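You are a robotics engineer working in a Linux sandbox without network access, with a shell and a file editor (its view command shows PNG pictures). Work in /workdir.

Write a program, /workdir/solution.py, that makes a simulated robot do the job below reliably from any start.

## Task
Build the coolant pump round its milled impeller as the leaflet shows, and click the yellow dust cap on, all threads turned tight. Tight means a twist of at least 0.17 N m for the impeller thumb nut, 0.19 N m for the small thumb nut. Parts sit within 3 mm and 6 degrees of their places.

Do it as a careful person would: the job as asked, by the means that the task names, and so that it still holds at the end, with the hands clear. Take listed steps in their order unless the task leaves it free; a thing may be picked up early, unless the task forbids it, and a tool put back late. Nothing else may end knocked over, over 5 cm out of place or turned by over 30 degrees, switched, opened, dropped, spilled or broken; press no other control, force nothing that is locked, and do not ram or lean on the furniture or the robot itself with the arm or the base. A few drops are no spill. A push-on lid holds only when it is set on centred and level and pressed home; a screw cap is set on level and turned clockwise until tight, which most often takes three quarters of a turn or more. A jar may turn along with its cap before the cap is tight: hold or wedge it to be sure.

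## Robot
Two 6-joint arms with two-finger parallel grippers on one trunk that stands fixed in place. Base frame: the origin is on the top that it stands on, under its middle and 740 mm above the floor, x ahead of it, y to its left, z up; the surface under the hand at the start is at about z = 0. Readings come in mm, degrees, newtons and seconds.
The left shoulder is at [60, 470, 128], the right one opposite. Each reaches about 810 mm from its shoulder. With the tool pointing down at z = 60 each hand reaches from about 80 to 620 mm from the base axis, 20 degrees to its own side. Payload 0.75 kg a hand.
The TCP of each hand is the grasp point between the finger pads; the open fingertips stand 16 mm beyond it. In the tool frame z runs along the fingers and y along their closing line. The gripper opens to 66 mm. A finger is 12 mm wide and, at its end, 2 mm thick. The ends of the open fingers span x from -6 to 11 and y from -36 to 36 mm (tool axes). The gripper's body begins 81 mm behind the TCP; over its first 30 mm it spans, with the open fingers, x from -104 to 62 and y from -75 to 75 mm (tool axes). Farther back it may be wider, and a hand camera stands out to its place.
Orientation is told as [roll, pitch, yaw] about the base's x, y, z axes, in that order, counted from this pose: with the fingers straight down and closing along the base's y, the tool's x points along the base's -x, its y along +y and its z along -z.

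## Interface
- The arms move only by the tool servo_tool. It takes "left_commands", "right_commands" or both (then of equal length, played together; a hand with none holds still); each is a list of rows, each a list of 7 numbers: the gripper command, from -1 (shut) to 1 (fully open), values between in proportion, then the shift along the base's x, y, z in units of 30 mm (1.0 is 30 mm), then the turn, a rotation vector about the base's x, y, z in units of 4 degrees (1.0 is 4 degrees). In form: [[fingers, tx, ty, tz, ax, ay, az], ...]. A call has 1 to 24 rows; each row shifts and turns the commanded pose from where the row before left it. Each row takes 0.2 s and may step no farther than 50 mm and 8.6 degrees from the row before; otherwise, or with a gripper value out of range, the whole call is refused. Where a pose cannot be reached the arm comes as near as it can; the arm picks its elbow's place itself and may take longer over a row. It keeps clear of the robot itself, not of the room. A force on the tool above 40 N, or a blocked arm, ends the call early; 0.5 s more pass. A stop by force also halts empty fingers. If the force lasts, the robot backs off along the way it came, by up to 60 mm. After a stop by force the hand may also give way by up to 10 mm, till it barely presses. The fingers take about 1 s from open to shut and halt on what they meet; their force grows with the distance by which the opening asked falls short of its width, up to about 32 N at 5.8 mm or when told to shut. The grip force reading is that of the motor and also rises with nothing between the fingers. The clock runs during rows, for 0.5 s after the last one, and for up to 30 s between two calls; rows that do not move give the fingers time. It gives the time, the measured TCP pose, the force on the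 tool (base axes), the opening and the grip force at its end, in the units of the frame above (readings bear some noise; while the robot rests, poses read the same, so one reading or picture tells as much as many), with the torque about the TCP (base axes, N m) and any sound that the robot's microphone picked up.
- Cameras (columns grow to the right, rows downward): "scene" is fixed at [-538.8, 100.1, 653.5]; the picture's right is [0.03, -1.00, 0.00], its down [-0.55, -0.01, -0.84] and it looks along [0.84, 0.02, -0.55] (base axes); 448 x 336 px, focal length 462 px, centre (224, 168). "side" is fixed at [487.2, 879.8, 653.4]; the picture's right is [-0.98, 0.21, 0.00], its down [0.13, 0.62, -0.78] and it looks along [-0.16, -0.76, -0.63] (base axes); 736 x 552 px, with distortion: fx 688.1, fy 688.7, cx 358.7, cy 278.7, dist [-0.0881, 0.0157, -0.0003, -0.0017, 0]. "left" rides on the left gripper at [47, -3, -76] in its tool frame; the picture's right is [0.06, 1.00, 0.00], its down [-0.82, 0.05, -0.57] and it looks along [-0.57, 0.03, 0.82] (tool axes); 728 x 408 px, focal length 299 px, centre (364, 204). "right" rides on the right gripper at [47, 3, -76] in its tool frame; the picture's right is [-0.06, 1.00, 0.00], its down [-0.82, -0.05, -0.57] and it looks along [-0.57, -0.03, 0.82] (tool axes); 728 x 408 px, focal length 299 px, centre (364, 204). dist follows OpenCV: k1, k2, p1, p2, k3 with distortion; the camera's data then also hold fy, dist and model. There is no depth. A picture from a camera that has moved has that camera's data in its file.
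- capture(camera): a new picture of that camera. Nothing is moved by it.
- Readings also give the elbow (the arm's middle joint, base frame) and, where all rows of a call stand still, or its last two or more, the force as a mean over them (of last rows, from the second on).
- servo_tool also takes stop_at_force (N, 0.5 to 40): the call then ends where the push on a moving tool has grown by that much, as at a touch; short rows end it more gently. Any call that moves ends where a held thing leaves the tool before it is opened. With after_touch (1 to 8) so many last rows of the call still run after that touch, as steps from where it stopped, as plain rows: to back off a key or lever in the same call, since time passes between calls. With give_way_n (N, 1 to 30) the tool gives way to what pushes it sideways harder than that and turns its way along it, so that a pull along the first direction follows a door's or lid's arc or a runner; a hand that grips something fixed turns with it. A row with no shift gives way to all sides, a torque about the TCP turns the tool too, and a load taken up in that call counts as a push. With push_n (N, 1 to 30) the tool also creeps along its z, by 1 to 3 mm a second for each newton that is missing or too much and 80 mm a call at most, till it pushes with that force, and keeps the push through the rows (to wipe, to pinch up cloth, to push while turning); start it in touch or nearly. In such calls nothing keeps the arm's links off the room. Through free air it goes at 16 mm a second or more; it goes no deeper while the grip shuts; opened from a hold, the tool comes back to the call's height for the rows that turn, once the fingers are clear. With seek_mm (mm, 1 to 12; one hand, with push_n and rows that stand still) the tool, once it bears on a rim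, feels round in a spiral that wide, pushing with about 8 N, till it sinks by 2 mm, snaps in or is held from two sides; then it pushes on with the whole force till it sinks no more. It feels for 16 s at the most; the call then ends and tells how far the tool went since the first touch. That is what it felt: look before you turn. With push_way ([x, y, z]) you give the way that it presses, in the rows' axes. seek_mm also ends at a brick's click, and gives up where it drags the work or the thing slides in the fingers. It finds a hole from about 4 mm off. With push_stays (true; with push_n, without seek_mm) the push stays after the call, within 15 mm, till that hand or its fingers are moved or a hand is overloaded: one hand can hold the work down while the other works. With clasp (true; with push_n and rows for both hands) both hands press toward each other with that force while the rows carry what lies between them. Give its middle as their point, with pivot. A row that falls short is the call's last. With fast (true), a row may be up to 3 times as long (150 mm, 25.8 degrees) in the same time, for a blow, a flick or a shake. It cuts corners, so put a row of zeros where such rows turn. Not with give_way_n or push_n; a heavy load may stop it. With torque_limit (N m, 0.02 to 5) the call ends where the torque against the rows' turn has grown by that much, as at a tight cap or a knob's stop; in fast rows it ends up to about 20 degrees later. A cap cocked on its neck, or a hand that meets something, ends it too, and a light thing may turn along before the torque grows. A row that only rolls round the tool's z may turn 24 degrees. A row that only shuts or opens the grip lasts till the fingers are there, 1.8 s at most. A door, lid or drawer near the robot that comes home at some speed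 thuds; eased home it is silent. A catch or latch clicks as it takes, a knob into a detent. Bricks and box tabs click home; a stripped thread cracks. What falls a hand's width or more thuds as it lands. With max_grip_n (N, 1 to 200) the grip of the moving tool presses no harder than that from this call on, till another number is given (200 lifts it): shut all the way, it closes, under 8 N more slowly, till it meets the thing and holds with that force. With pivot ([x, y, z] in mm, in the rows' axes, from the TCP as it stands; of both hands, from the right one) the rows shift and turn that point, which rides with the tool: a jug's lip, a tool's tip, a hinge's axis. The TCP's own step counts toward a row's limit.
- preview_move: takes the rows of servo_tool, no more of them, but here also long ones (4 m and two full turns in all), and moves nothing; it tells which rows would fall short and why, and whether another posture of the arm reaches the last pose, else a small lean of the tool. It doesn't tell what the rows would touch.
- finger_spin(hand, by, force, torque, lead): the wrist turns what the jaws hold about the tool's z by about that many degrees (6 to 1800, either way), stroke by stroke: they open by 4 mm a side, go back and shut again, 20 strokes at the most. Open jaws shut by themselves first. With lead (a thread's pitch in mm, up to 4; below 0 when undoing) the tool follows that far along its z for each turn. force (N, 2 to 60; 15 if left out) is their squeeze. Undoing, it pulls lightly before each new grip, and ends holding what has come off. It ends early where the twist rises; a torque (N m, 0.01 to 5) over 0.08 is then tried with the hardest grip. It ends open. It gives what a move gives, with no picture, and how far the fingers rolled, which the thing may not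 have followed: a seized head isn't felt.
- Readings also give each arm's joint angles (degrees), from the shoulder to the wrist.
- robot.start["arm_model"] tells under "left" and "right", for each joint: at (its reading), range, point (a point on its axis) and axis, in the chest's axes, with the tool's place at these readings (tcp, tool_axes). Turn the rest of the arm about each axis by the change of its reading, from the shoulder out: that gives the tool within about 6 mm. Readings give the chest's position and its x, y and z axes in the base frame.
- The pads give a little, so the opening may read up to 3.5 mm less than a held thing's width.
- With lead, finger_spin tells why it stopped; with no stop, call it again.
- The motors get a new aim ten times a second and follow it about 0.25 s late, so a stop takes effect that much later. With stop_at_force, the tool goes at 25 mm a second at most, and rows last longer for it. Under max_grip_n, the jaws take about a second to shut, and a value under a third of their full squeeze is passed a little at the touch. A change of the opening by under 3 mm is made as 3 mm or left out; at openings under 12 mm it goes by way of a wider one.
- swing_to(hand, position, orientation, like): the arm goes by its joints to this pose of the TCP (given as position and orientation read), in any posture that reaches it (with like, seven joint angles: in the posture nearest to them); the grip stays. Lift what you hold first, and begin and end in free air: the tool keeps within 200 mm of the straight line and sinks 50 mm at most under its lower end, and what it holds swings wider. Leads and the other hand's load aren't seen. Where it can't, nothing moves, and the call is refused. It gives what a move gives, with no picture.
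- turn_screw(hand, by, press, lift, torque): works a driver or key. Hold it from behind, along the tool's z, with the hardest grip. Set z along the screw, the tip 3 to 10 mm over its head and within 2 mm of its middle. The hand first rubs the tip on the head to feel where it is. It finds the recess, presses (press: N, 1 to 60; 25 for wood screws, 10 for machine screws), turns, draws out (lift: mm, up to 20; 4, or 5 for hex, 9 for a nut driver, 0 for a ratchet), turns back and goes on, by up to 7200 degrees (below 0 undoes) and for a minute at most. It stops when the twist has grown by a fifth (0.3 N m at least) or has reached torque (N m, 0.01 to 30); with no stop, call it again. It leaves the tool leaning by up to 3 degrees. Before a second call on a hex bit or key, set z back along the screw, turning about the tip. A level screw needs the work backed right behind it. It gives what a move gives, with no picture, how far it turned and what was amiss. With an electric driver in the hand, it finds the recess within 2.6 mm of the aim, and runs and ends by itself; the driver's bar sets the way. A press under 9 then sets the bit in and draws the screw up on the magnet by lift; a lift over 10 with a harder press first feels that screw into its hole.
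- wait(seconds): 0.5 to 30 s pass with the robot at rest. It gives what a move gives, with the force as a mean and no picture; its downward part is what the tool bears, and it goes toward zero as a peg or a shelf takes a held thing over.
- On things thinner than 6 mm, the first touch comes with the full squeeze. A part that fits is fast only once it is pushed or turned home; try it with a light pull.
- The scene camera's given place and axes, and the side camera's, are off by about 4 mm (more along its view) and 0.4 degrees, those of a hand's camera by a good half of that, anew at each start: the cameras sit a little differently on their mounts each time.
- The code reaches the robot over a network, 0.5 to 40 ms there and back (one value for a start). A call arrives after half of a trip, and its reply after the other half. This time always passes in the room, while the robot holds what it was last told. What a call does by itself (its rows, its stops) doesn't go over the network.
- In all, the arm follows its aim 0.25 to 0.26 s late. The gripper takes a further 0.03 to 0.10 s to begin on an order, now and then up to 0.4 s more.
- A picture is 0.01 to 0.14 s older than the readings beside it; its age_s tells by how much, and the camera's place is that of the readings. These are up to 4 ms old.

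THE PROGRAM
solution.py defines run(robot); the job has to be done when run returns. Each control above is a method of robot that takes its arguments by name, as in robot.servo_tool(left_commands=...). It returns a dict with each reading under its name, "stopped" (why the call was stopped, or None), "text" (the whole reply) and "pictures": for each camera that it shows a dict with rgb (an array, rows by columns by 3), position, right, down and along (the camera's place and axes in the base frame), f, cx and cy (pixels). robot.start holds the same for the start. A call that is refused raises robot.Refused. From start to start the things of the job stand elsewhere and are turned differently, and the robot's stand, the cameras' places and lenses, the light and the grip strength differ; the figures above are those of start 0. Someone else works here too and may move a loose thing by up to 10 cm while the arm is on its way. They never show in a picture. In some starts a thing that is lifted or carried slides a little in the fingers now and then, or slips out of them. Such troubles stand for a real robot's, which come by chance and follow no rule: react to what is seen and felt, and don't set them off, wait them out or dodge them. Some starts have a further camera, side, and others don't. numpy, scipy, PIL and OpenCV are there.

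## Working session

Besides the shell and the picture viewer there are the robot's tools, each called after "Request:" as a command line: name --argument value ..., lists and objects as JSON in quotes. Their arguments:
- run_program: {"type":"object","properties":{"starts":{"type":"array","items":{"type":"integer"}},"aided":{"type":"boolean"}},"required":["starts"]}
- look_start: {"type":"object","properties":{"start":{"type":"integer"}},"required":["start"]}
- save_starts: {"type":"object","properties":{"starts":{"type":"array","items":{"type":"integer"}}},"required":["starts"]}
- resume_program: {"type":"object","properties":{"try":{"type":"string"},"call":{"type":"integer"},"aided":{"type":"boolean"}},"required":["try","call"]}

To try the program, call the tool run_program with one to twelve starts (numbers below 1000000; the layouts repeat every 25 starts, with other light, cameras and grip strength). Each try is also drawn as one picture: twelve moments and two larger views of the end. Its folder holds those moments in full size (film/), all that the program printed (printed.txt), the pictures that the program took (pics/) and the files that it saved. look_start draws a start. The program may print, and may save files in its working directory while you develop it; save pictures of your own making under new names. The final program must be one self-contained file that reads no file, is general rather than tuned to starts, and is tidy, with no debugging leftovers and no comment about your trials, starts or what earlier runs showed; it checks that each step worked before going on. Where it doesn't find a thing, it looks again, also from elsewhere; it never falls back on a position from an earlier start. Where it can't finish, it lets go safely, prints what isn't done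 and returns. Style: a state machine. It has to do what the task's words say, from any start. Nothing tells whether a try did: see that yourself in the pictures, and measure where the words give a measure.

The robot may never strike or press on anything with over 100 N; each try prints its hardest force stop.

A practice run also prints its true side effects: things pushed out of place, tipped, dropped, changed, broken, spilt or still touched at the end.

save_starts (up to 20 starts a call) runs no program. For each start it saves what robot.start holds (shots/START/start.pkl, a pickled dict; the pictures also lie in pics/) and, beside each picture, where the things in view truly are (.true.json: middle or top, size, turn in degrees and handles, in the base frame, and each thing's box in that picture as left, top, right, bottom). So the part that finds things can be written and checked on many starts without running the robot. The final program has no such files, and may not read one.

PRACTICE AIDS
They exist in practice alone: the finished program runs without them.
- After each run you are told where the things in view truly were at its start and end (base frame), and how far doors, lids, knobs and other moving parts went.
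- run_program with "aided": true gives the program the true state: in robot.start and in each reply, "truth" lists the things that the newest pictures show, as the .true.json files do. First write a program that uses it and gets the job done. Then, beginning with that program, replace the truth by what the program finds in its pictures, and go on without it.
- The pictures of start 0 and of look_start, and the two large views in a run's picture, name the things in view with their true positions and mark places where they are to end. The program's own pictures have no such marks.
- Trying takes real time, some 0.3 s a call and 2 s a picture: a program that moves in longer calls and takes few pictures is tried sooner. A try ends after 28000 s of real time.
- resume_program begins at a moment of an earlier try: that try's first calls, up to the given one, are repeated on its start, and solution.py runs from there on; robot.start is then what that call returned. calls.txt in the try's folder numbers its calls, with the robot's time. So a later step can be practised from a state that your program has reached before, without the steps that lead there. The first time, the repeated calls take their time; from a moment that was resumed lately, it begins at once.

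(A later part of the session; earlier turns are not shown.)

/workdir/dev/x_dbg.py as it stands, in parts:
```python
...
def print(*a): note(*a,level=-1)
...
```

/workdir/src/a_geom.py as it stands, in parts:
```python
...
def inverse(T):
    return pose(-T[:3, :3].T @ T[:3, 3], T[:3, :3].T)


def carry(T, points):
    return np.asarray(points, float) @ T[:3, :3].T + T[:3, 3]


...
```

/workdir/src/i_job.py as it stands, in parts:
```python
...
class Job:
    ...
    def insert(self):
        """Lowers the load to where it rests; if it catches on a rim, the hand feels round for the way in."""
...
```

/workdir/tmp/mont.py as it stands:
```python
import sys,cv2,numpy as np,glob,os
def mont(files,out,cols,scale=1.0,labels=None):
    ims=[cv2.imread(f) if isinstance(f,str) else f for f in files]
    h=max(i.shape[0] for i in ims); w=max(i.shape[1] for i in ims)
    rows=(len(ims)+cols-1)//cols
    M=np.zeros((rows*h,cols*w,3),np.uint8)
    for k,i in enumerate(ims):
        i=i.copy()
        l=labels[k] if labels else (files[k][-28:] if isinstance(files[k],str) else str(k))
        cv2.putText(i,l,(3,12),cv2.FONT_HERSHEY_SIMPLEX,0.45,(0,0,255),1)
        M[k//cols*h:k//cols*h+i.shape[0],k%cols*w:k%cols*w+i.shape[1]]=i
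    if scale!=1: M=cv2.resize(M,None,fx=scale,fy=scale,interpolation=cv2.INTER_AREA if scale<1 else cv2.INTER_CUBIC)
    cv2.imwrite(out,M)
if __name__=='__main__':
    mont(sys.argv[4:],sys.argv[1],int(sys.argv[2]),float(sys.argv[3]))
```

```bash
cd /workdir; cat src/i_job.py | sed -n 1,300p
```

```text
# ----------------------------------------------------------------------- job

class GiveUp(Exception):
    """The job cannot be finished."""


class Job:
    """The state machine. Each state is a method that returns the next one."""

    def __init__(self, robot):
        self.robot, self.calibration = robot, Calibration()
        self.arms = [Arm(robot, hand, self.calibration) for hand in MOUNTS]
        self.room = Room(self.arms)
        self.planner, self.pedestal = Planner(self.arms, self.room), self.room.pedestal
        self.steps, self.tries, self.parked = list(STEPS), Counter(), []
        self.arm = self.thing = self.grasp = self.seat = self.last_place = None
        self.direct = False                 # whether the grasp serves for the seat
        self.turned, self.fast = 0.0, False  # how far a nut has been turned; whether it is tight, or the cap is home

    @property
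    def step(self):
        return self.steps[0]

    def run(self, state=None):
        state = state or self.set_up
        try:
            while state:
                note_state(self, state)  #dbg
                try:
                    state = state()
                except (Trouble, ValueError, self.robot.Refused) as trouble:
                    print(f"Trouble: {trouble}")
                    self.attempt("getting over trouble", 6)
                    state = self.recover
        except GiveUp as reason:
            print(f"Giving up: {reason}")
            self.stand_down()
        print("Not done: " + ", ".join(step.kind.name for step in self.steps) if self.steps else "The pump is built.")

    def attempt(self, what, limit):
        self.tries[what] += 1
        if self.tries[what] > limit:
            raise GiveUp(f"{what} has failed {limit} times")

    # Moving and looking

    def travel(self, arm, goal):
        """Goes to a pose or to angles, after parking the other arm."""
        for other in self.arms:
            if other is not arm:
                self.park(other)
        if arm in self.parked:
            self.parked.remove(arm)
            arm.adrift = True       # a stop of the other arm resets this one's aim too
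        self.drive(arm, arm.angles_for(goal) if goal.ndim == 2 else goal)

    def drive(self, arm, angles):
        for _ in range(3):
            path = next(filter(arm.reaches, self.room.routes(arm, angles)), None)
            if path is None:
                raise NoWay(f"the {arm.hand} arm finds no way")
            if arm.follow(path):
                return
            if arm.reply["stopped"]:
                arm.rise(arm.pose[2, 3] + 30)
        raise Trouble(f"the {arm.hand} arm does not get through")

    def park(self, arm):
        if arm not in self.parked:
            arm.opening = arm.opening if arm.load else arm.OPEN
            self.drive(arm, self.planner.parking(arm))
            self.parked.append(arm)

    def fixed_views(self):
        """New pictures of the fixed cameras, with both arms out of the way."""
        for arm in self.arms:
            self.park(arm)
        return [Picture(self.robot.capture(camera=name)["pictures"][name])
                for name in ("scene", "side") if name in self.robot.start["pictures"]]

    def look_round(self, hints):
        """A hand's picture of a piece of the table that has not been searched yet, if there is one."""
        arm, angles = self.planner.lookout(hints)
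        if arm:
            self.travel(arm, angles)
            return arm.look()

    def see_pedestal(self, arm, picture, reach=0, least=0.33, if_hidden=False):
        """Improves the calibration by a picture of the pedestal. Tells whether it was seen about where expected."""
        shape, T = self.pedestal.kind.shape, inverse(picture.camera) @ self.calibration.pedestal()
        screens = [(arm.load.kind.shape, inverse(arm.mount) @ arm.held)] if arm.load else []
        screens += [(self.step.kind.shape, T @ self.seat)] if not arm.load and self.seat is not None else []
        if reach < 20 and picture.visible_edges(shape, T, screens)[4].sum() < 18:
            note("  pedestal hidden")  #dbg
            return if_hidden
        if reach > 10:
            spread = (30, 30, 10, 5, 5, 8)
            fit = picture.search(shape, T, spread, reach, range(-6, 7, 3), screens)
            for _ in range(2):
                finer = picture.fit(shape, fit.T, spread, (10, 6, 4, 2.5, 1.5, 1.5), screens)
                fit = max(fit, finer, key=lambda f: f.worth)
        else:
            fit = picture.fit(shape, T, (5, 5, 5, 2, 2, 2), screens=screens)
            if reach:
                wider = picture.search(shape, T, (5, 5, 5, 2, 2, 2), reach, screens=screens)
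                fit = max(fit, wider, key=lambda f: f.worth)
        seen = fit.share > least and fit.count > 15 and self.calibration.learn(arm, fit, 60)
        note(f"  pedestal {seen} share {fit.share:.2f} n {fit.count:.0f}", step_between(T, fit.T), level=0 if not seen else 1 if reach else 2)  #dbg
        self.pedestal.T = self.calibration.pedestal()
        return seen

    def track_pedestal(self, arm, picture):
        """Like see_pedestal, for a pedestal that may have been pushed since it was last seen."""
        self.calibration.pedestal_nudged()
        if self.see_pedestal(arm, picture, 15):
            return True
        self.calibration.pedestal_anew(self.pedestal.T)
        return self.see_pedestal(arm, picture, 80, least=0.4)

    def see_load(self, arm, picture):
        """Finds how the load sits in the fingers. Tells whether the picture bears that out, as far as it shows it."""
        fit = fit_in_hand(picture, arm.load, arm.held, arm.mount, self.room.hiding(picture))
        note(f"  load share {fit.share:.2f}", step_between(arm.held, arm.mount @ fit.T), "w", arm.width, level=1 if norm(step_between(arm.held, arm.mount @ fit.T)) < 3 and fit.share > 0.5 else 0)  #dbg
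        arm.held, arm.load.likeness = arm.mount @ fit.T, max(fit.share, 0.75)
        return fit.share > 0.25 or fit.count < 15

    def see_seated(self, picture):
        """Where a picture shows the step's part at its seat or above it, if it does."""
        kind, back = self.step.kind, inverse(picture.camera)
        seat, screens = self.pedestal.T @ self.seat, self.room.hiding(picture)
        spread = (1, 1, 1.5, 1.5, 1.5, 3 if kind.period else 0.1)
        fits = [picture.fit(kind.shape, back @ seat @ pose(UP * height), spread, (4, 2.5, 1.5, 1.5), screens)
                for height in np.arange(0, self.step.entry + 3, 3)]
        fit = max(fits, key=lambda f: f.worth + 0.08 * (f is fits[0]))
        note(f" CHECK {kind.name} share {fit.share:.2f} n {fit.count:.0f}", step_between(back @ seat, fit.T), "seat", fits[0].share, "others", max(f.share for f in fits[2:]))  #dbg
        return picture.camera @ fit.T if fit.share > 0.45 and fit.count > 15 else None

    def sink(self, arm, T, point, least=1.0):
        """Creeps till a point of the tool is as at pose T, going down by least at any rate."""
        way = arm.miss(T, point)
        way[2] = min(way[2], -least)
        if not arm.creep(way):
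            raise Trouble("the hand was stopped on its way down")

    def over_seat(self, height):
        """The tool's pose with the load that high above its seat."""
        return self.calibration.pedestal() @ pose(UP * height) @ self.seat @ inverse(self.arm.held)

    def off_seat(self):
        """How far the load's foot lies from its seat."""
        return -self.arm.miss(self.over_seat(0), self.arm.held[:3, 3])

    def lower(self, way_left, slow_above, push):
        """Creeps down, by short steps at either end, till the hand pushes that hard or something snaps.

        way_left tells how far the load has to go; it is steered sideways only above slow_above.
        """
        arm, limit = self.arm, np.clip(self.arm.push, 2, 6) + push      # the joints' friction reads as a push
        for _ in range(40):
            way = way_left()
            if arm.push > limit or way[2] > 4 or arm.snapped:
                break
            down = 3 if -way[2] > slow_above - 4 else np.clip(-way[2] - 3, 3, 6)
            whole = arm.creep(np.r_[way[:2] * (-way[2] > slow_above), -down])
            note("  lower", down, -way_left() @ rot_z(arm.angles[0]), arm.reply[arm.hand + "_ft_force"], level=1 if arm.push > limit else 2)  #dbg
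            if not whole:
                break

    def take_hold(self):
        """Shuts the fingers on the chosen thing. Tells whether they hold something of its width."""
        arm, thing, kind = self.arm, self.thing, self.step.kind
        arm.grip(0, kind.squeeze)
        arm.snapped = False
        if abs(arm.width - thing.kind.width + 1) > 4:
            note("  wrong width", arm.width)  #dbg
            return False
        self.room.forget(thing)
        self.room.pins_left, thing.in_holder = self.room.pins_left - thing.in_holder, False
        arm.load, arm.held, thing.likeness = thing, inverse(arm.pose) @ thing.T, 0.75
        arm.held[1, 3] -= carry(arm.held @ self.grasp, TIP)[1]
        arm.held, self.grasp, thing.kind = arm.held @ thing.kind.lie, inverse(thing.kind.lie) @ self.grasp, kind
        self.see_load(arm, arm.look())
        return True

    def let_go(self, opening):
        arm = self.arm
        arm.ease()
        arm.load = None
        arm.grip(opening)
        arm.rise(max(arm.pose[2, 3] + 40, 150 * (norm(arm.pose[:2, 3] - self.pedestal.T[:2, 3]) < 100)))

    # States

    def set_up(self):
        pictures = {name: Picture(data) for name, data in self.robot.start["pictures"].items()}
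        board = find_leaflet([picture for name, picture in pictures.items() if name not in MOUNTS])
        note("leaflet", board[:2, 3], bearing(board[:3, 0]))  #dbg
        self.room.add_leaflet(board)
        for arm in self.arms:
            if arm.hand in pictures and arm.width > arm.OPEN - 5:
                arm.find_mount(pictures[arm.hand])
        return self.find_mounts

    def find_mounts(self):
        """A hand whose picture has not shown its fingers well looks at them again, over other parts of the table."""
        for arm in self.arms:
            while arm.view is None:
                self.attempt("finding the fingers", 6)
                self.travel(arm, self.planner.parking(arm, 15 * self.tries["finding the fingers"]))
                arm.find_mount(arm.look())
        return self.find_pedestal

    def find_pedestal(self):
        self.attempt("finding the pedestal", 5)
        self.pedestal.T, self.room.searched[:] = None, False
        pictures = self.fixed_views()
        while all(pictures):
            found = [thing for picture in pictures
                     for thing in sightings(picture, [self.pedestal.kind], self.room.fixtures)]
            if found:
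                self.pedestal.T = max(found, key=lambda thing: thing.likeness).T
                self.calibration.pedestal_anew(self.pedestal.T)
                for picture in pictures:
                    self.room.observe(picture)
                return self.calibrate
            self.room.observe(pictures[0])
            pictures = [self.look_round([(np.array([250, 0]), 250, 1)])]
        return self.find_pedestal

    def calibrate(self):
        """Each arm looks at the pedestal from three sides; once it knows its errors, one side will do."""
        for arm in [arm for arm in self.arms if not arm.calibrated] or [self.arm]:
            good, wanted = 0, 1 if arm.calibrated else 3
            for angles in self.planner.pedestal_views(arm):
                self.travel(arm, angles)
                picture = arm.look()
                good += self.see_pedestal(arm, picture, 15 if good else 60, least=0.4)
                if good == wanted:
                    break
            else:
                self.calibration.arm_anew(arm)
                return self.find_pedestal
            arm.calibrated = True
            self.room.observe(arm.mounted(picture))
            note("offsets", arm.hand, self.calibration.errors(arm)[0], self.calibration.state[36:])  #dbg
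        return self.carry_on

    def carry_on(self):
        """Takes up the step where it was left."""
        if self.arm and self.arm.load:
            return self.align if self.direct else self.set_down
        return self.find if self.seat is None else self.check

    def next_step(self):
        self.tries.clear()
        self.last_place, self.seat, self.turned, self.fast = None, None, 0.0, False
        return self.find if self.steps else self.finish

    def find(self):
        """Chooses the likeliest of the parts that the step may need."""
        things = [thing for thing in self.room.things if thing.kind.upright is self.step.kind]
        if not things:
            return self.search
        near = self.arm.pose[:2, 3] if self.arm and self.last_place is not None else np.zeros(2)
        self.thing = max(things, key=lambda thing: thing.worth - norm(thing.T[:2, 3] - near) / 500)
        return self.approach

    def search(self):
        """Looks over the table, first with the fixed cameras, till the step's part is seen."""
        self.attempt(f"finding the {self.step.kind.name}", 6)
        room, kind = self.room, self.step.kind
        room.searched[:] = False
        hints = [(self.pedestal.T[:3, 3], 330, 1)]
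        hints += [(place, 120, 4) for place in (self.last_place, room.lost.get(kind)) if place is not None]
        hints += [(thing.T[:3, 3], 40, 20) for thing in room.things
                  if thing.kind.colours == kind.colours and thing.scale < 0.7]
        pictures = self.fixed_views()
        while all(pictures):
            for picture in pictures:
                room.observe(picture)
            if any(thing.kind.upright is kind for thing in room.things):
                return self.find
            pictures = [self.look_round(hints)]
        room.mirages.clear()
        room.lose(kind, room.lost.get(kind))
        return self.search

    def approach(self):
        """Hovers by the part till a picture confirms it and the best grasp lies straight ahead."""
        kind, hover = self.step.kind, None
        self.attempt(f"getting to the {kind.name}", 16)
        self.last_place = self.thing.T[:3, 3]
        for _ in range(4):
            plan = self.planner.plan(self.thing, self.step, self.arm if hover is not None else None)
            if plan is None:
                break
            arm, self.grasp, self.direct = plan
            note(f" plan {arm.hand} lean {np.degrees(np.arcsin(self.grasp[2, 0])):.0f} direct {self.direct}", arm.angles_for(self.thing.T @ self.grasp), self.thing.T[:3, 3], level=1 if hover is not None else 0)  #dbg
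            T = self.thing.T @ self.grasp
            if hover is not None and arm is self.arm and norm(step_between(hover, T)) < 20:
```

```bash
cd /workdir; cat src/i_job.py | sed -n 300,590p
```

```text
            if hover is not None and arm is self.arm and norm(step_between(hover, T)) < 20:
                if arm.reaches(arm.angles_for(np.array([T @ pose(-30 * UP), T, *lift_off(T)]))):
                    return self.pick
                self.planner.banned.append((arm, T))
                continue
            self.arm, hover, arm.opening = arm, T, arm.OPEN
            try:
                self.travel(arm, self.planner.hover(arm, self.thing, T))
            except NoWay:
                self.planner.banned.append((arm, T))
                return self.approach
            seen = [thing for thing in self.room.observe(arm.look())
                    if thing.kind.upright is kind and thing.likeness > thing.kind.least_share]
            if not seen:
                self.planner.banned.append((arm, T))
                break
            if self.thing not in seen and self.thing in self.room.things:
                self.room.dismiss(self.thing)
            self.thing = min(seen, key=lambda thing: norm(thing.T[:3, 3] - self.thing.T[:3, 3]))
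        else:
            return self.approach
        self.room.dismiss(self.thing)
        return self.find

    def pick(self):
        arm, thing, kind = self.arm, self.thing, self.thing.kind
        self.attempt(f"gripping the {kind.name}", 10)
        tip, deep = tip_for(kind), kind.deep

        def short_of_grasp(distance):
            return thing.T @ self.grasp @ pose(-distance * UP)

        arm.opening = opening_for(kind)
        arm.glide(short_of_grasp(deep + 32))
        arm.glide(short_of_grasp(deep + 22))
        self.sink(arm, short_of_grasp(deep + 10), tip)
        picture = arm.look()
        start = inverse(picture.camera) @ thing.T
        spread = (2, 2, 0.5, 2, 2, 0.1) if kind is PIN else (5, 5, 1.5, 0.4, 0.4, 5 if kind.period else 0.1)
        fit = picture.search(kind.shape, start, spread, 6, screens=self.room.hiding(picture))
        note(f"  spot share {fit.share:.2f}", step_between(start, fit.T), level=1)  #dbg
        if fit.share < kind.least_share:
            self.planner.banned.append((arm, short_of_grasp(0)))
            return self.approach
        thing.T = picture.camera @ fit.T if kind is PIN else level(picture.camera @ fit.T)
        for distance in (deep + 3, deep / 2 + 1, 2.5, 0.3):
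            self.sink(arm, short_of_grasp(distance), tip, 0.3)
        note("  at grasp", step_between(short_of_grasp(0), arm.pose), level=1)  #dbg
        if norm(arm.miss(short_of_grasp(0), tip)) > 3.5 or not self.take_hold():
            arm.grip(opening_for(kind))
            arm.glide(short_of_grasp(deep + 30))
            return self.approach
        for T in lift_off(arm.pose):
            arm.glide(T, 8)
        self.see_load(arm, arm.look())
        return self.carry_on

    def set_down(self):
        """Puts the load on a free piece of the table, to take it anew from there."""
        arm = self.arm
        self.attempt(f"moving the {self.step.kind.name}", 7)
        thing, (_, place) = arm.load, self.planner.resting_place(arm, self.step, arm.held)
        if place is None:
            raise GiveUp("there is no free place on the table")
        self.seat = None
        try:
            self.travel(arm, pose(UP * 50) @ place @ inverse(arm.held))
        except NoWay:
            self.planner.banned.append((arm, place @ inverse(arm.held)))
            return self.set_down
        self.see_load(arm, arm.look())
        arm.glide(pose(UP * 22) @ place @ inverse(arm.held))
        self.lower(lambda: -UP * carry(arm.pose @ arm.held, thing.kind.rim)[:, 2].min(), 50, 6)
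        T = arm.pose @ arm.held
        note("  set down at", T[:3, 3], "tilt", tilt_of(T), "lean", tilt_of(arm.pose @ pose(axes=DOWN)), arm.angles, arm.push)  #dbg
        middle = carry(T, UP * thing.kind.height / 2)
        thing.T = pose(middle * [1, 1, 0], level(T)[:3, :3] if thing.kind.period else None)
        self.let_go(arm.width + 18)
        self.room.things.append(thing)
        self.thing = thing
        return self.approach

    def align(self):
        """Brings the load just over what guides it, watching the pedestal on the way down."""
        arm, step = self.arm, self.step
        self.attempt(f"lining up the {step.kind.name}", 10)
        costs = self.planner.seat_costs(arm, step, inverse(arm.held)[None], elbow=35)[0]
        if costs.min() > NEVER / 2 or step.pitch and abs(arm.held[2, 2]) < np.cos(np.radians(4)):
            return self.set_down
        self.seat = step.seats[costs.argmin()]
        high = max(step.entry + 40, STUD_TOP + 20 - self.seat[2, 3])
        self.travel(arm, self.planner.overview(arm, self.over_seat(high)))
        picture = arm.look()
        if not self.see_load(arm, picture):
            return self.set_down
        if not self.track_pedestal(arm, picture):
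            self.direct = not self.tries["finding the pedestal"]    # if it happens again, the load may be what hides it
            return self.find_pedestal
        if norm(self.off_seat()[:2]) > 12:
            self.travel(arm, self.over_seat(high))
        arm.glide(self.over_seat(step.entry + 28))
        arm.glide(self.over_seat(step.entry + 20))
        for height in (14, 9, 5, 2):
            self.sink(arm, self.over_seat(step.entry + height), arm.held[:3, 3])
            if height < 10:
                picture = arm.look()
                if height == 5:
                    self.see_load(arm, picture)
                if not self.see_pedestal(arm, picture, 8 * (height == 9), if_hidden=True):
                    return self.back_off
            note("  off", height, (self.off_seat() - UP * (step.entry + height)) @ rot_z(arm.angles[0]), rotvec((arm.pose @ inverse(self.over_seat(0)))[:3, :3]), level=1 if height == 2 else 2)  #dbg
        near_enough = 1.15 + 0.1 * self.tries[f"lining up the {step.kind.name}"]
        return self.insert if norm(self.off_seat()[:2]) < near_enough else self.back_off

    def back_off(self):
        self.arm.rise(self.over_seat(self.step.entry + 38)[2, 3], 6)
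        return self.align

    def insert(self):
        """Lowers the load to where it rests; if it catches on a rim, the hand feels round for the way in."""
        arm, step = self.arm, self.step
        slack = min(3.2, (step.entry - step.rest) / 2 + 0.3)
        for last in (False, True):
            self.lower(lambda: -self.off_seat() + UP * step.rest, step.entry - step.rest, step.push)
            aside = norm(self.off_seat()[:2])
            if self.off_seat()[2] < step.rest + slack and aside < 5:
                self.fast = arm.snapped
                return self.screw if step.pitch else self.press if step.kind is CAP and not self.fast else self.release
            if last or step.kind is PIN and aside > 1.8:
                return self.back_off
            arm.seek(step.push + 4)
            note("  sought", self.off_seat(), arm.reply[arm.hand + "_ft_force"], [l[:300] for l in arm.reply["text"].splitlines() if not l.startswith(("left_", "right_", "time", "chest"))])  #dbg

    def screw(self):
        """Turns a nut down, stroke by stroke and slowly toward the end, till it is tight."""
        arm, step, kind = self.arm, self.step, self.step.kind
        arm.load, thread = None, 360 * step.rest / step.pitch
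        arm.ease(0.5)
        for _ in range(40):
            start, easy = arm.angles[5], thread - 60 - self.turned
            by, pace = (easy, 23) if easy > 5 else (100, 5)
            free = arm.twist(max(min(by, 150 - start), 0), pace, torque_limit=0.12)
            self.turned += arm.angles[5] - start
            note(f"  stroke {self.turned:.0f} tip", carry(inverse(self.pedestal.T @ self.seat) @ arm.pose, tip_for(kind)), f"j6 {arm.angles[5]:.0f} w {arm.width} Tq {arm.torque:.2f}", arm.reply[arm.hand + "_ft_force"], arm.slack, level=1)  #dbg
            if abs(arm.width - kind.width + 1) > 4:
                raise Trouble(f"the fingers have lost the {kind.name}")
            if (not free or arm.torque > 0.12) and self.tighten():
                self.fast = True
                return self.release
            strayed = norm(carry(inverse(self.pedestal.T @ self.seat) @ arm.pose, tip_for(kind))[:2]) > 4
            if not free or strayed or arm.angles[5] > 140:
                self.regrip(max(step.rest * (1 - self.turned / thread), 0))
        raise GiveUp(f"the {kind.name} does not get tight")

    def regrip(self, height):
        """Winds the open hand back and takes a nut that stands that high above its seat, upright and on its axis."""
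        arm, kind = self.arm, self.step.kind
        arm.ease()
        arm.grip(kind.width + 9)
        arm.twist(-150 - arm.angles[5])
        place = carry(self.pedestal.T @ self.seat, UP * (height + kind.grip_z))
        tip = (tip_for(kind) + TIP) / 2 if self.tries["tightening"] else tip_for(kind)  # farther from the pads' edge
        T = pose(place, righting(-arm.pose[:3, 2]) @ arm.pose[:3, :3]) @ pose(-tip)
        for aside, above, lean in ((1.8, 2.5, 1.5), (3, 4, 3), (3.5, 4.5, 3), (4.5, 6, 4)):
            way = arm.miss(T, tip)
            if norm(way[:2]) < aside and abs(way[2]) < above and norm(step_between(arm.pose, T)[3:]) < lean:
                arm.ease(0.3)
                return arm.grip(0)
            arm.glide(T)
            note("  recentre", way, arm.miss(T, tip_for(kind)), level=1)  #dbg
        raise Trouble(f"the hand has strayed from the {kind.name}")

    def tighten(self):
        """Turns on in small steps while the twist grows. Tells whether it has reached its mark.

        The mark allows for the wrist's friction and some more, less each time the fingers have slid close to it.
        """
        arm, last, most = self.arm, 0.0, 0.0
        mark = self.step.tight + max(0.08 - 0.01 * self.tries["tightening"], 0.05)
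        for count in range(16):
            if arm.angles[5] > 165:
                break
            arm.twist(2.5)
            twist, last = (arm.torque + last) / 2, arm.torque
            note(f"  tighten j6 {arm.angles[5]:.1f} Tq {arm.torque:.3f}", level=1)  #dbg
            if twist > mark:
                print(f"Tight: {self.step.kind.name}, {twist:.2f} N m, {self.turned / 360:.1f} turns")
                return True
            most = max(most, twist)
            if count > 3 and twist < max(0.07, most - 0.08):
                break
        self.tries["tightening"] += most > self.step.tight
        return False

    def press(self):
        """Lets the cap go and pushes it home with the shut fingertips."""
        arm, kind = self.arm, self.step.kind
        note("  cap rests", self.off_seat())  #dbg
        top = carry(self.pedestal.T @ self.seat, UP * kind.height)
        self.let_go(let_go_at(kind))
        if not arm.snapped:
            arm.grip(0)
            arm.glide(shifted(arm.pose, top + 18 * UP - carry(arm.pose, TIP)))
            self.lower(lambda: top - carry(arm.pose, TIP), 6, 29)
        self.fast = arm.snapped or carry(arm.pose, TIP)[2] < top[2] + 2.3
        return self.release

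    def release(self):
        self.let_go(let_go_at(self.step.kind))
        return self.check

    def check(self):
        """Looks whether the part sits on its seat; where it doesn't seem to, looks again from elsewhere."""
        step, kind = self.step, self.step.kind
        tracked, seated, places = False, False, []
        for arm, angles in [(self.arm, None), *self.planner.seat_views(kind, self.pedestal.T @ self.seat)[:4]]:
            if angles is not None:
                arm.opening = arm.OPEN
                self.travel(arm, angles)
            picture = arm.look()
            tracked = self.track_pedestal(arm, picture)
            T = self.see_seated(picture) if tracked else None
            if T is not None:
                places.append(T)
                seated = T[2, 3] < self.seat[2, 3] + 3.5
            if seated or len(places) == 2:
                break
        if not places:
            if not tracked:
                return self.find_pedestal
            self.room.lose(kind, self.pedestal.T[:3, 3])
            self.seat, self.fast = None, False
            return self.find
        note_truth(self)  #dbg
        if not seated or (step.pitch or kind is CAP) and not self.fast:
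            self.thing.T = places[-1 if seated else 0]
            return self.retake
        if kind is CAP and self.arm.snapped:
            print("The cap has clicked on.")
        whole = self.pedestal.kind
        whole.shape = whole.shape.joined(kind.shape, bearing(self.seat[:3, 0]), self.seat[2, 3], self.seat[:2, 3], 0.5)
        self.steps.pop(0)
        return self.next_step

    def retake(self):
        """Grips a part anew that is on the pedestal but not home."""
        arm, kind = self.arm, self.step.kind
        self.attempt(f"seating the {kind.name}", 4)
        T, deep = self.thing.T @ self.grasp, kind.deep
        arm.opening, self.fast = let_go_at(kind) + 2, False
        self.travel(arm, shifted(T, UP * max(deep + 35, 150 - T[2, 3])))
        self.see_pedestal(arm, arm.look(), 15)
        arm.glide(shifted(T, UP * (deep + 20)))
        for height in (deep + 10, deep + 3, deep / 2 + 1, 2.5, 0.3):
            self.sink(arm, shifted(T, UP * height), tip_for(kind), 0.3)
        return self.insert if self.take_hold() else self.release

    def recover(self):
        """Gets the hand into free air after trouble, and starts the step over."""
        for arm in self.arms:
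            if arm.load and arm.width < 0.4 * arm.load.kind.width:
                self.room.lose(arm.load.kind, arm.pose[:3, 3])
                arm.load = None
                if norm(arm.pose[:2, 3] - self.pedestal.T[:2, 3]) > 110:
                    self.seat = None
            if arm not in self.parked:
                if not arm.load:
                    arm.grip(max(arm.opening, arm.width + 8))
                arm.rise(max(arm.pose[2, 3] + 20, 150))
        if self.pedestal.T is None or not all(arm.calibrated for arm in self.arms):
            return self.find_mounts
        return self.carry_on

    def finish(self):
        for arm in self.arms:
            self.park(arm)

    def stand_down(self):
        """Puts down what is held and clears the hands, as far as that can be done."""
        self.tries.clear()
        for action in [self.set_down] * bool(self.arm and self.arm.load) + [self.recover, self.finish]:
            with contextlib.suppress(Trouble, GiveUp, ValueError, self.robot.Refused):
                action()


def run(robot):
    Job(robot).run()
```

```bash
cd /workdir; cat src/a_geom.py | sed -n 1,86p; sed -n 1,127p src/b_shape.py | grep -n "def \|class " ; cat dev/ck.py; cat tmp/x_heap.py
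```

```text
"""Builds the coolant pump with two soft arms, guided by the hand cameras.

Lengths are in mm, angles in degrees, poses are 4 x 4 matrices.
"""
import contextlib
import copy
import itertools
from collections import Counter

import cv2
import numpy as np
from scipy.linalg import block_diag
from scipy.spatial.transform import Rotation

# ------------------------------------------------------------------ geometry

DOWN = np.diag([-1.0, 1.0, -1.0])      # tool axes at roll = pitch = yaw = 0
UP = np.array([0.0, 0.0, 1.0])
norm = np.linalg.norm


def rot(vector):
    return cv2.Rodrigues(np.radians(np.asarray(vector, float)))[0]


def rot_z(angle):
    return rot([0, 0, angle])


def rotvec(matrix):
    return Rotation.from_matrix(matrix).as_rotvec(degrees=True)


def pose(position=(0, 0, 0), axes=None):
    result = np.eye(4)
    result[:3, 3] = position
    if axes is not None:
        result[:3, :3] = axes
    return result


def inverse(T):
    return pose(-T[:3, :3].T @ T[:3, 3], T[:3, :3].T)


def carry(T, points):
    return np.asarray(points, float) @ T[:3, :3].T + T[:3, 3]


def nudge(T, step):
    """T moved by a shift and a turn that are given in its own axes."""
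    return T @ pose(step[:3], rot(step[3:6]))


def step_between(A, B):
    D = inverse(A) @ B
    return np.r_[D[:3, 3], rotvec(D[:3, :3])]


def shifted(T, shift):
    return pose(T[:3, 3] + np.asarray(shift, float), T[:3, :3])


def polar(radius, angle, z=0.0):
    a = np.radians(angle)
    return np.array([radius * np.cos(a), radius * np.sin(a), z])


def bearing(vector):
    return float(np.degrees(np.arctan2(vector[1], vector[0])))


def tilt_of(T):
    return float(np.degrees(np.arccos(np.clip(T[2, 2], -1, 1))))


def righting(axis):
    """The least turn that makes an axis point straight up."""
    normal = np.cross(axis, UP)
    return rot(normal / max(norm(normal), 1e-9) * np.degrees(np.arctan2(norm(normal), axis[2])))


def level(T):
    return pose(T[:3, 3], righting(T[:3, 2]) @ T[:3, :3])


3:class Shape:
6:    def __init__(self):
14:    def _edge(self, points, tangents, weight):
19:    def line(self, a, b, count, weight=1.0):
24:    def outline(self, corners, count, weight=1.0):
28:    def circle(self, centre, radius, z, count, weight=1.0, arc=(0, 360)):
33:    def wall(self, centre, radius, foot, top, count, weight=1.0, bore=0.0):
39:    def box(self, centre, turn, half_length, half_width, foot, top):
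42:    def joined(self, other, turn=0.0, lift=0.0, at=(0, 0), weight=1.0):
57:    def edges(self, eye):
67:    def hides(self, points, eye, margin=-0.25):
73:        def span(start, slope, low, high):
92:    def gap(self, points):
97:        def outside(*beyond):
111:class Tipped:
114:    def __init__(self, shape, T):
117:    def edges(self, eye):
121:    def hides(self, points, eye, margin=-0.25):
124:    def gap(self, points):
import sys; sys.path.insert(0,'/workdir/dev')
from lib import *
class _U(pickle.Unpickler):
    def persistent_load(s,p):
        if p[0]=='robot': return None
        if p[0]=='step': return STEPS[p[1]]
        if p[0]=='kind': k=[k for k in list(globals().values()) if isinstance(k,Kind) and k.name==p[1]][0].upright; return k.fallen[p[2]] if p[2:] else k
        return globals()[p[1]]
    def find_class(s,m,n):
        import lib
        if hasattr(lib,n) and not m.startswith(('numpy','collections','builtins')): return getattr(lib,n)
        return super().find_class(m,n)
def ck(run,n): return _U(open(f'/workdir/runs/{run}/ck_{n}.pkl','rb')).load()
def experiment(job):
    state=job.set_up
    while state.__name__!='carry_on':
        note_state(job,state); state=state()
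    rng=np.random.default_rng(int(sum(SPY.start['left_joint angles'])*100)%100000)
    big=[STEPS[i] for i in (6,7,4)]; small=[STEPS[i] for i in (0,1,5,8,11)]
    steps=[big[i] for i in rng.choice(3,2,replace=False)]+[small[i] for i in rng.choice(5,2,replace=False)]
    base=rng.uniform(0,360); OUT=[]
    for k,step in enumerate(steps):
        job.steps=[step]; state=job.next_step
        try:
            while not (job.arm and job.arm.load):
                note_state(job,state); state=state()
            arm=job.arm; ped=job.pedestal.T[:3,3]
            for t in range(30):
                d=rng.uniform(75,115) if step in big else rng.uniform(35,85)
                P=arm.pose@arm.held; way=base+(0,180,90,270)[k]+rng.uniform(-25,25)*(1+t/8)
                goal=ped+polar(d,way,rng.uniform(125,150))
                turn=bearing(goal-arm.linkage.shoulder)-bearing(P[:3,3]-arm.linkage.shoulder)
                T=pose(goal,rot_z(turn)@P[:3,:3])@inverse(arm.held); a=arm.angles_for(T)
                if arm.allows(a) and a[2]>45: break
            else:
                job.set_down(); continue
            job.travel(arm,T); kind=arm.load.kind; arm.load=None; arm.grip(66); job.robot.wait(seconds=1.5); arm.rise(arm.pose[2,3]+30)
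            ns=[]
            left=job.arms[0]
            for angles in job.planner.pedestal_views(left)[:4]:
                job.travel(left,angles); p=left.look(); ok=job.track_pedestal(left,p); ns.append((SPY.n,ok,job.pedestal.T,left.pose@left.mount))
                if len(ns)==1: tr={}
                for t in SPY.truth:
                    if KINDS.get(t['name']) is kind and norm(np.array(t['centre'][:2])-goal[:2])<150: tr[tuple(t['centre'])]=t
            note('FELL',kind.name,round(d),[(carry(inverse(job.pedestal.T),t['centre']).round(),t['tilt'],t['foot_top_z']) for t in tr.values()],level=-1)
            OUT.append((kind.name,goal,ns,list(tr.values()))); pickle.dump(OUT,open('drops.pkl','wb'))
        except (Trouble,GiveUp) as e:
            note('EXP',e,level=-1); job.recover()
```

```bash
cd /workdir; sed -n 1,175p src/h_plan.py
```

```text
# ------------------------------------------------------------------ planning

class Step:
    """A part and its seat on the pedestal.

    entry is how far above the seat it first meets what guides it, and rest where it comes to lie by a push
    of that many newtons. A nut is turned down from there, till it is tight at that many N m.
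    """

    def __init__(self, kind, place, entry, turns=range(0, 360, 15), push=7, rest=0, pitch=0, tight=0):
        self.kind, self.entry, self.push, self.rest, self.pitch, self.tight = kind, entry, push, rest, pitch, tight
        self.seats = [pose(place, rot_z(turn)) for turn in turns]


STEPS = [Step(SEAL, (0, 0, 40), SHAFT_TOP - 40, push=13),
         Step(SPACER, (0, 0, 49), SHAFT_TOP - 49),
         *(Step(PIN, polar(HOLE_CIRCLE, angle, 26), 14) for angle in HOLES),
         Step(IMPELLER, (0, 0, 58), SHAFT_TOP - 58, range(30, 390, 60)),
         Step(IMPELLER_NUT, (0, 0, 89), SHAFT_TOP - 89, push=6, rest=7, pitch=1.25, tight=0.17),
         Step(CASING, (0, 0, 40), STUD_TOP - 40, [0]),
         Step(COVER, (0, 0, 80), STUD_TOP - 80, [0, 120, 240]),
         *(Step(NUT, polar(STUD_CIRCLE, angle, 88), STUD_TOP - 88, push=6, rest=6, pitch=1, tight=0.19)
           for angle in STUDS),
         Step(CAP, (0, 0, 108), 10, push=18)]

NEVER = 1e3     # the cost of what cannot be done
DEAD_END = 300  # the cost of leaving a part where no hand can take it on to its seat


def cost_of(choice):
    return choice[0]


def crowding(free):
    """The cost of putting a part down with so little room round it."""
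    return np.interp(free, (10, 15, 30, 55), (NEVER, 30, 8, 0))


def tip_for(kind):
    """The point of the tool that is set on a part's axis or wall; nuts turn about the tool's own axis."""
    return TIP * [0, 1, 1] if kind in (NUT, IMPELLER_NUT) else TIP


def opening_for(kind):
    return min(kind.width + 21, Arm.OPEN)


def let_go_at(kind):
    """How wide the fingers open on the pedestal; inside the casing there is little room."""
    return kind.width + (5 if kind is CASING else 8)


def lift_off(T):
    """From a grasp, the tool goes straight up till the part is free, and then back along its axis."""
    return shifted(T, 24 * UP), shifted(T, 24 * UP) @ pose(-30 * UP)


def grasps(kind):
    """Tool poses in the part's frame, and how far each leans from the part's axis.

    Leaning fingers are shifted to keep their corners off the table, and off the casing's ears.
    """
    if kind is not kind.upright:
        return fallen_grasps(kind)
    if kind is CASING:
        spots = [pose(polar(34, angle), rot_z(angle + turn)) for angle in range(0, 360, 60) for turn in (90, -90)]
        shifts = {lean: np.array([1 / 4, 0, 1 / 6]) * max(-lean - 16, 0) for lean in (0, -8, 8, -16, -31, -40)}
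    else:
        spots = [pose(axes=rot_z(turn)) for turn in range(0, 360, 60 if kind is IMPELLER else 15)]
        shifts = {lean: UP * abs(lean) / 13 for lean in (0, -8, 8, -16, 16, -24, 24, -30, -40)}
    poses = [spot @ pose(UP * kind.grip_z + shift, DOWN @ rot([0, lean, 0])) @ pose(-tip_for(kind))
             for lean, shift in shifts.items() for spot in spots]
    return np.array(poses), np.repeat(np.abs(list(shifts)), len(spots))


def fallen_grasps(kind):
    """Like grasps, for a fallen part: across its round wall, at best leaning toward its top with the camera up."""
    poses, leans, middle = [], [], carry(kind.lie, UP * kind.grip_z)
    for lean, flip in [*itertools.product((-20, 0, 10, 20), (0, 180)), (30, 0), (40, 0)]:
        T = pose(middle, DOWN @ rot([0, lean, 0]) @ rot_z(flip)) @ pose(4 * UP - TIP)
        T = shifted(T, UP * max(0.7 - carry(T, TIP + [(-5, 0, 0), (5, 0, 0)])[:, 2].min(), 0))
        for turn in range(0, 360, kind.period or 15):
            poses.append(pose(axes=rot_z(turn)) @ T)
            leans.append(abs(tilt_of(kind.lie) - lean) + flip / 6)
    return np.array(poses), np.array(leans)


def ways_down(kind, held):
    """Poses in which a load may be put on the table, with their costs: upright, about to stand up, or on its side."""
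    hinge = held[1, :3] * [1, 1, 0] / norm(held[1, :2])
    tilts = [(tilt, abs(tilt)) for tilt in range(-kind.totter, kind.totter + 1, 10)]
    tilts += [(tilt + 180, cost) for tilt, cost in tilts] if kind.reversible else []
    for tilt, cost in tilts + [(90, 100), (-90, 100)] * bool(kind.fallen):
        axes = rot(hinge * tilt)
        if -70 < np.degrees(np.arctan2(*(held[:3, :3] @ axes[2])[::2] * (1, -1))) < 50:
            yield pose(-UP * (kind.rim @ axes[2]).min(), axes), cost


def distinct(poses):
    """The numbers of the poses that differ, and for each pose which of them it is."""
    rounded = np.round(poses.reshape(-1, 16) + 1e-4, 2)
    _, first, back = np.unique(rounded, axis=0, return_index=True, return_inverse=True)
    return first, back.ravel()


class Planner:
    """Chooses arms, grasps and places by their cost: for little room, a stretched elbow and a twisted wrist."""

    def __init__(self, arms, room):
        self.arms, self.room, self.banned = arms, room, []

    def costs(self, arm, poses, lifts, width, elbow, but=(), twist=0):
        """The cost of each tool pose, reached from the given offsets, with an elbow bent that far at least."""
        first, back = distinct(poses)
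        ways = np.repeat(poses[first][:, None], lifts.shape[-2], 1)
        ways[..., :3, 3] += lifts[first] if lifts.ndim == 3 else lifts
        angles = arm.angles_for(ways)
        bend = angles[..., 2].min(1)
        possible = arm.allows(angles).all(1) & (bend > elbow)
        cost = np.full(len(ways), NEVER)
        if possible.any():
            room = self.room.clearance(arm, angles[possible].reshape(-1, 6), width, but, load=False)
            room = room.reshape(-1, ways.shape[1]).min(1)
            at = angles[possible, 0]
            cost[possible] = (np.interp(room, (-3, -2.9, 0, 4, 15), (NEVER, 20, 8, 3, 0))
                              + np.maximum(60 - bend[possible], 0) ** 2 / 25 + np.abs(at[:, 3]) / 10
                              + np.maximum(np.abs(at[:, 4] - 65) - 40, 0) / 2
                              + np.abs(at[:, 5] - twist) / 50 + np.maximum(np.abs(at[:, 5]) - 140, 0) / 3)
        for other, T in self.banned:
            if other is arm:
                cost[norm((ways[:, 0] - T)[:, :3] * [40, 40, 40, 1], axis=(1, 2)) < 12] = NEVER
        return cost[back]

    def edges_in_view(self, arm, kind, grips, poses):
        """How much of the pedestal the camera sees past a part, for each grip of it and each pose of the tool."""
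        picture, pedestal = arm.mounted(copy.copy(arm.view), kind.width), self.room.pedestal
        return np.array([picture.visible_edges(pedestal.kind.shape, inverse(T @ arm.mount) @ pedestal.T,
                                               [(kind.shape, inverse(grip @ arm.mount))])[4].sum()
                         for grip, T in zip(grips, poses)])

    def seat_costs(self, arm, step, grips, elbow=44):
        """For each pose of the tool in the part's frame, the cost of setting the part on each of its seats."""
        poses = (self.room.pedestal.T @ np.array(step.seats) @ grips[:, None]).reshape(-1, 4, 4)
        lifts = np.outer((0, 12, step.entry + 30), UP)
        cost = self.costs(arm, poses, lifts, let_go_at(step.kind), elbow, twist=-60 * (step.pitch > 0))
        able = np.flatnonzero(cost < NEVER)
        if len(able):
            first, back = distinct(poses[able])
            edges = self.edges_in_view(arm, step.kind, grips[able[first] // len(step.seats)],
                                       pose(UP * (step.entry + 5)) @ poses[able[first]])
            cost[able] += np.interp(edges, (10, 20, 35), (25, 6, 0))[back]
        return cost.reshape(len(grips), -1)

    def overview(self, arm, T):
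        """A pose near T from which an arm sees much of the pedestal past its load."""
        sight_line = (T @ arm.mount)[:3, 2] * [1, 1, 0]
        sight_line /= norm(sight_line)
        poses = [shifted(T, UP * up - sight_line * back) for back in (0, 30, 60, 90) for up in (0, 30)]
        poses = [T] + [arm.pose_at(angles) for angles in self.in_the_clear(arm, poses[1:], 10)]
        edges = self.edges_in_view(arm, arm.load.kind, [inverse(arm.held)] * len(poses), poses)
        note("  overview", edges, level=1)  #dbg
        return poses[np.minimum(edges, 40).argmax()]

    def fetch_costs(self, arm, kind, poses, elbow, but=()):
        """For each pose of the tool, the cost of taking a kind of thing there."""
        lifts = -poses[:, None, :3, 2] * np.array([0, 15, kind.deep + 40])[:, None]
        return self.costs(arm, poses, lifts, opening_for(kind), elbow, but)

    def onward_costs(self, arm, step, kind):
        """For each grasp of a kind of thing, the cost of bringing it to its seat without a change of grip."""
        grips, leans = grasps(kind)
        steepest = 0 if step.pitch else 30
        return self.seat_costs(arm, step, inverse(kind.lie) @ grips).min(1) + NEVER * (leans > steepest)
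```

```bash
cd /workdir; sed -n 57,127p src/b_shape.py; cat dev/lib.py | head -60; python3 - <<'E'
import pickle,glob,sys
sys.path.insert(0,'dev'); from ck import *
for r in sorted(glob.glob('runs/052*')):
    try: D=pickle.load(open(r+'/drops.pkl','rb'))
    except Exception as e: print(r,e); continue
    for name,goal,ns,tr in D: print(r[5:],name,[n[:2] for n in ns],[(np.round(carry(inverse(ns[0][2]),t['centre'])),t['tilt']) for t in tr])
E
```

```text
    def edges(self, eye):
        """Points, tangents and weights of all edges, with the outlines as seen from eye."""
        centre, radius, side = self.walls[:, :3], self.walls[:, 3], self.walls[:, 4]
        offset = eye[:2] - centre[:, :2]
        distance = np.maximum(norm(offset, axis=1), 1e-6)
        a = np.arctan2(offset[:, 1], offset[:, 0]) + side * np.arccos(np.minimum(radius / distance, 1))
        rim = centre + radius[:, None] * np.c_[np.cos(a), np.sin(a), 0 * a]
        return (np.vstack([self.points, rim]), np.vstack([self.tangents, np.tile(UP, (len(rim), 1))]),
                np.r_[self.weights, self.walls[:, 5] * (distance > 1.5 * radius)])

    def hides(self, points, eye, margin=-0.25):
        """Which points lie behind a solid, grown by margin, as seen from eye."""
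        ray = eye - points
        ray[np.abs(ray) < 1e-9] = 1e-9
        hidden = np.zeros(len(points), bool)

        def span(start, slope, low, high):
            a, b = (low - margin - start) / slope, (high + margin - start) / slope
            return np.maximum(np.minimum(a, b), 0), np.minimum(np.maximum(a, b), 1)

        flat = ray[:, :2]
        for x, y, radius, bore, foot, top in self.cylinders:
            t0, t1 = span(points[:, 2], ray[:, 2], foot, top)
            start = points[:, :2] - (x, y)
            nearest = np.clip(-(start * flat).sum(1) / (flat * flat).sum(1), t0, t1)
            r0, r1, least = (norm(start + flat * t[:, None], axis=1) for t in (t0, t1, nearest))
            hidden |= (t1 > t0) & (least < radius + margin) & (np.maximum(r0, r1) > bore - margin)
        for x, y, turn, half_length, half_width, foot, top in self.boxes:
            axes = rot_z(turn)
            start, slope = (points - (x, y, 0)) @ axes, ray @ axes + 1e-12
            spans = [span(start[:, i], slope[:, i], low, high) for i, (low, high) in
                     enumerate([(-half_length, half_length), (-half_width, half_width), (foot, top)])]
            hidden |= np.min([s[1] for s in spans], 0) > np.max([s[0] for s in spans], 0)
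        return hidden

    def gap(self, points):
        """How far each point lies from the nearest solid."""
        x, y, z = np.moveaxis(points, -1, 0)
        least = np.full(x.shape, 1e4)

        def outside(*beyond):
            return np.sqrt(sum(np.maximum(d, 0) ** 2 for d in beyond)) + np.minimum(np.max(beyond, 0), 0)

        for cx, cy, radius, bore, foot, top in self.cylinders:
            r = np.hypot(x - cx, y - cy)
            across = np.maximum(r - radius, bore - r) if bore else r - radius
            least = np.minimum(least, outside(across, np.maximum(foot - z, z - top)))
        for cx, cy, turn, half_length, half_width, foot, top in self.boxes:
            c, s, _ = polar(1, turn)
            u, v = c * (x - cx) + s * (y - cy), c * (y - cy) - s * (x - cx)
            least = np.minimum(least, outside(abs(u) - half_length, abs(v) - half_width, np.maximum(foot - z, z - top)))
        return least


class Tipped:
    """A shape that lies at a pose."""

    def __init__(self, shape, T):
        self.shape, self.T, self.back = shape, T, inverse(T)

    def edges(self, eye):
        points, tangents, weights = self.shape.edges(carry(self.back, eye))
        return carry(self.T, points), tangents @ self.back[:3, :3], weights

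    def hides(self, points, eye, margin=-0.25):
        return self.shape.hides(carry(self.back, points), carry(self.back, eye), margin)

    def gap(self, points):
        return self.shape.gap(carry(self.back, points))


import sys,glob,pickle,json,time
sys.path.insert(0,'/workdir/tmp')
for _f in sorted(glob.glob('/workdir/src/*.py')): exec(compile(open(_f).read(),_f,'exec'))
np.set_printoptions(suppress=True,precision=2,linewidth=190)
from mont import mont
exec(open('/workdir/dev/lib_dbg.py').read())
def overlay(pic,items,s=2,box=None,gam=1.):
    im=cv2.resize(pic.rgb[:,:,::-1],None,fx=s,fy=s,interpolation=cv2.INTER_CUBIC)
    if gam!=1: im=cv2.convertScaleAbs((im/255.)**gam*255)
    for it in items:
        sh,T=it[:2]; scr=it[2] if len(it)>2 else ()
        _,P,uv,n,w=pic.visible_edges(sh,T,scr)
        if not len(uv): continue
        off,st,br=pic.find_edges(uv,n,1.5)
        for p,o,t in zip(uv,off,st):
            cv2.circle(im,tuple(int(x) for x in np.round(((p+.5)*s-.5)*16)),int(16*max(1,s/3)),(0,255,0) if abs(o)<.8 and t>3 else (0,0,255),-1,cv2.LINE_AA,4)
    if box: im=im[int(box[1]*s):int(box[3]*s),int(box[0]*s):int(box[2]*s)]
    return im
def read_pose(r,h): return pose(r[h+'_position'],Rotation.from_euler('xyz',r[h+'_orientation'],degrees=True).as_matrix()@DOWN)
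def shape_fit(make,par,free,views,rounds=6,reach=(3,2,1.5,1.5,1.5,1.5),spread=(30,30,30,8,8,8),sig=2.,verbose=True):
    """views: list of [pic,T,extra]; joint GN over shape params and poses"""
    par=dict(par); p0=dict(par)
    for it in range(rounds):
        A=np.eye(len(free))/sig**2; bb=np.array([(p0[k]-par[k])/sig**2 for k in free]); sc=[]
        for v in views:
            pic=v[0]; ex=v[2:] ; sh=make(par,*ex)
            f=pic.fit(sh,v[1],spread,reaches=(reach[min(it,len(reach)-1)],)); v[1]=T=f.T; sc.append(f.share)
            idx,P,uv,n,w=pic.visible_edges(sh,T); r=reach[min(it,len(reach)-1)]
            if len(idx)<8: continue
            off,st,br=pic.find_edges(uv,n,r); eye=inverse(T)[:3,3]
            Js=[]
            for k in free:
                P2=make({**par,k:par[k]+.01},*ex).edges(eye)[0][idx]; Js.append(((pic.project(carry(T,P2))-uv)*n).sum(1)/.01)
            Jp=[((pic.project(carry(nudge(T,np.eye(6)[i]*.01),P))-uv)*n).sum(1)/.01 for i in range(6)]+[-br]
            Js=np.array(Js).T; Jp=np.array(Jp).T
            W=w*st**2/(st**2+9)/(1+(off/(r/2.5))**2)**2/.25
            Hp=Jp.T@(Jp*W[:,None])+np.diag(1/np.r_[spread,.25]**2); C=Js.T@(Jp*W[:,None]); Hi=np.linalg.inv(Hp)
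            A+=Js.T@(Js*W[:,None])-C@Hi@C.T; bb+=Js.T@(W*off)-C@Hi@(Jp.T@(W*off))
        d=np.linalg.solve(A,bb)
        for k,x in zip(free,d): par[k]+=x
    if verbose:
        sd=np.sqrt(np.diag(np.linalg.inv(A)))
        print('share',np.round(sc,2)); print(', '.join(f'{k}={par[k]:.2f}±{s:.2f}' for k,s in zip(free,sd)))
    return par
KINDS={'shaft seal':SEAL,'bronze spacer':SPACER,'milled impeller':IMPELLER,'dowel pin':PIN,'pump casing':CASING,'inlet cover':COVER,'impeller thumb nut':IMPELLER_NUT,'dust cap':CAP,'small thumb nut':NUT,'dowel holder':HOLDER}
def judge(thing,truth,tol=30):
    c=[(norm(np.array(t['centre'][:2])-thing.T[:2,3]),t['name']) for t in truth if t['name'] in KINDS and t['name']!='dowel pin']
    d,n=min(c); return ('ok' if KINDS[n] is thing.kind else n) if d<tol else 'none',d
def cams(run): return {c['n']:c for c in pickle.load(open(f'/workdir/runs/{run}/cams.pkl','rb'))}
def load_pic(run,n,cam=None):
    fs=sorted([f for f in glob.glob(f'/workdir/runs/{run}/pics/*.png') if f.endswith(('left.png','right.png'))],key=lambda f:int(f.split('/')[-1].split('_')[0])); C=list(cams(run)); f=fs[len(fs)-len(C)+C.index(n)]; d=json.load(open(f[:-4]+'.json')); d['rgb']=cv2.imread(f)[:,:,::-1]; p=Picture(d); c=cams(run).get(n)
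    if c and cam in (None,c['hand']):
        p.camera,p.doubt=c['camera'],c['doubt']; cov=np.zeros_like(p.free)
        for o in finger_outlines(c['width']): cv2.fillPoly(cov,[np.round(p.project(carry(inverse(c['mount']),o))).astype(np.int32)],1)
        p.free=1-cv2.dilate(cov,np.ones((7,7),np.uint8))
    return p,c
052_start45001 casing [(60, True), (63, True), (67, True), (70, True)] [(array([-31., 123.,  40.]), 20)]
052_start45001 impeller [(98, True), (101, True), (105, True), (108, True)] [(array([  29., -157.,   17.]), 124)]
052_start45001 bronze spacer [(133, True), (136, True), (140, True), (143, True)] [(array([-75.,   2.,  17.]), 0)]
052_start45001 dust cap [(168, True), (171, True), (175, True), (178, True)] [(array([50., 46., 47.]), 0)]
052_start45003 inlet cover [(60, True), (63, True), (67, True), (70, True)] [(array([183., -84.,  20.]), 124)]
052_start45003 casing [(111, True), (114, True), (118, True), (121, True)] [(array([-110.,   15.,   40.]), 23)]
052_start45003 shaft seal [(147, True), (150, True), (154, True), (157, True)] [(array([28., 43., 45.]), 0)]
052_start45003 dust cap [(188, True), (191, True), (195, True), (198, True)] [(array([ -3., -44.,  47.]), 0)]
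052_start45006 inlet cover [(60, True), (63, True), (67, True), (70, True)] [(array([  43., -147.,   20.]), 124)]
052_start45006 impeller [(99, True), (102, True), (106, True), (109, True)] [(array([115., -32.,  16.]), 0)]
052_start45006 dust cap [(140, True), (143, True), (147, True), (150, True)] [(array([121.,  55.,   7.]), 0)]
052_start45006 small thumb nut [(175, True), (178, True), (182, True), (185, True)] [(array([-163.,  -50.,    8.]), 0)]
052_start45009 casing [(93, True), (96, True), (100, True), (103, True)] [(array([-115.,  -44.,   61.]), 90)]
052_start45009 bronze spacer [(151, True), (154, True), (158, True), (161, True)] [(array([-16.,  51.,  45.]), 0)]
052_start45009 impeller thumb nut [(186, True), (189, True), (193, True), (196, True)] [(array([   5., -176.,   11.]), 90)]
052_start45012 casing [(60, True), (63, True), (67, True), (70, True)] [(array([-102.,   -6.,   44.]), 24)]
052_start45012 inlet cover [(101, True), (104, True), (108, True), (111, True)] [(array([136.,  53.,  31.]), 15)]
052_start45012 impeller thumb nut [(144, True), (147, True), (151, True), (154, True)] [(array([ 58., -52.,  51.]), 0)]
052_start45012 dust cap [(185, True), (188, True), (192, True), (195, True)] [(array([  1., 111.,   7.]), 180)]
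052_start45014 inlet cover [(60, True), (63, True), (67, True), (70, True)] [(array([   7., -107.,   40.]), 27)]
052_start45014 casing [(95, True), (98, True), (102, True), (105, True)] [(array([-132.,   43.,   26.]), 6)]
052_start45014 impeller thumb nut [(136, True), (139, True), (143, True), (146, True)] [(array([153.,  -3.,  11.]), 0)]
052_start45014 small thumb nut [(177, True), (180, True), (184, True), (187, True)] [(array([-33.,  11.,  48.]), 0)]
052_start45016 inlet cover [(60, True), (63, True), (67, True), (70, True)] [(array([ -61., -118.,   19.]), 0)]
052_start45016 casing [(97, True), (100, True), (104, True), (107, True)] []
052_start45016 dust cap [(138, True), (141, True), (145, True), (148, True)] [(array([ 44., -28.,  84.]), 75)]
052_start45016 bronze spacer [(173, True), (176, True), (180, True), (183, True)] [(array([-19.,  52.,  45.]), 0)]
052_start45020 casing [(60, True), (63, True), (67, True), (70, True)] [(array([-99.,  26.,  43.]), 26)]
052_start45020 inlet cover [(95, True), (98, True), (102, True), (105, True)] [(array([  26., -119.,   35.]), 25)]
052_start45020 shaft seal [(182, True), (185, True), (189, True), (192, True)] [(array([45., 40., 45.]), 0)]
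```

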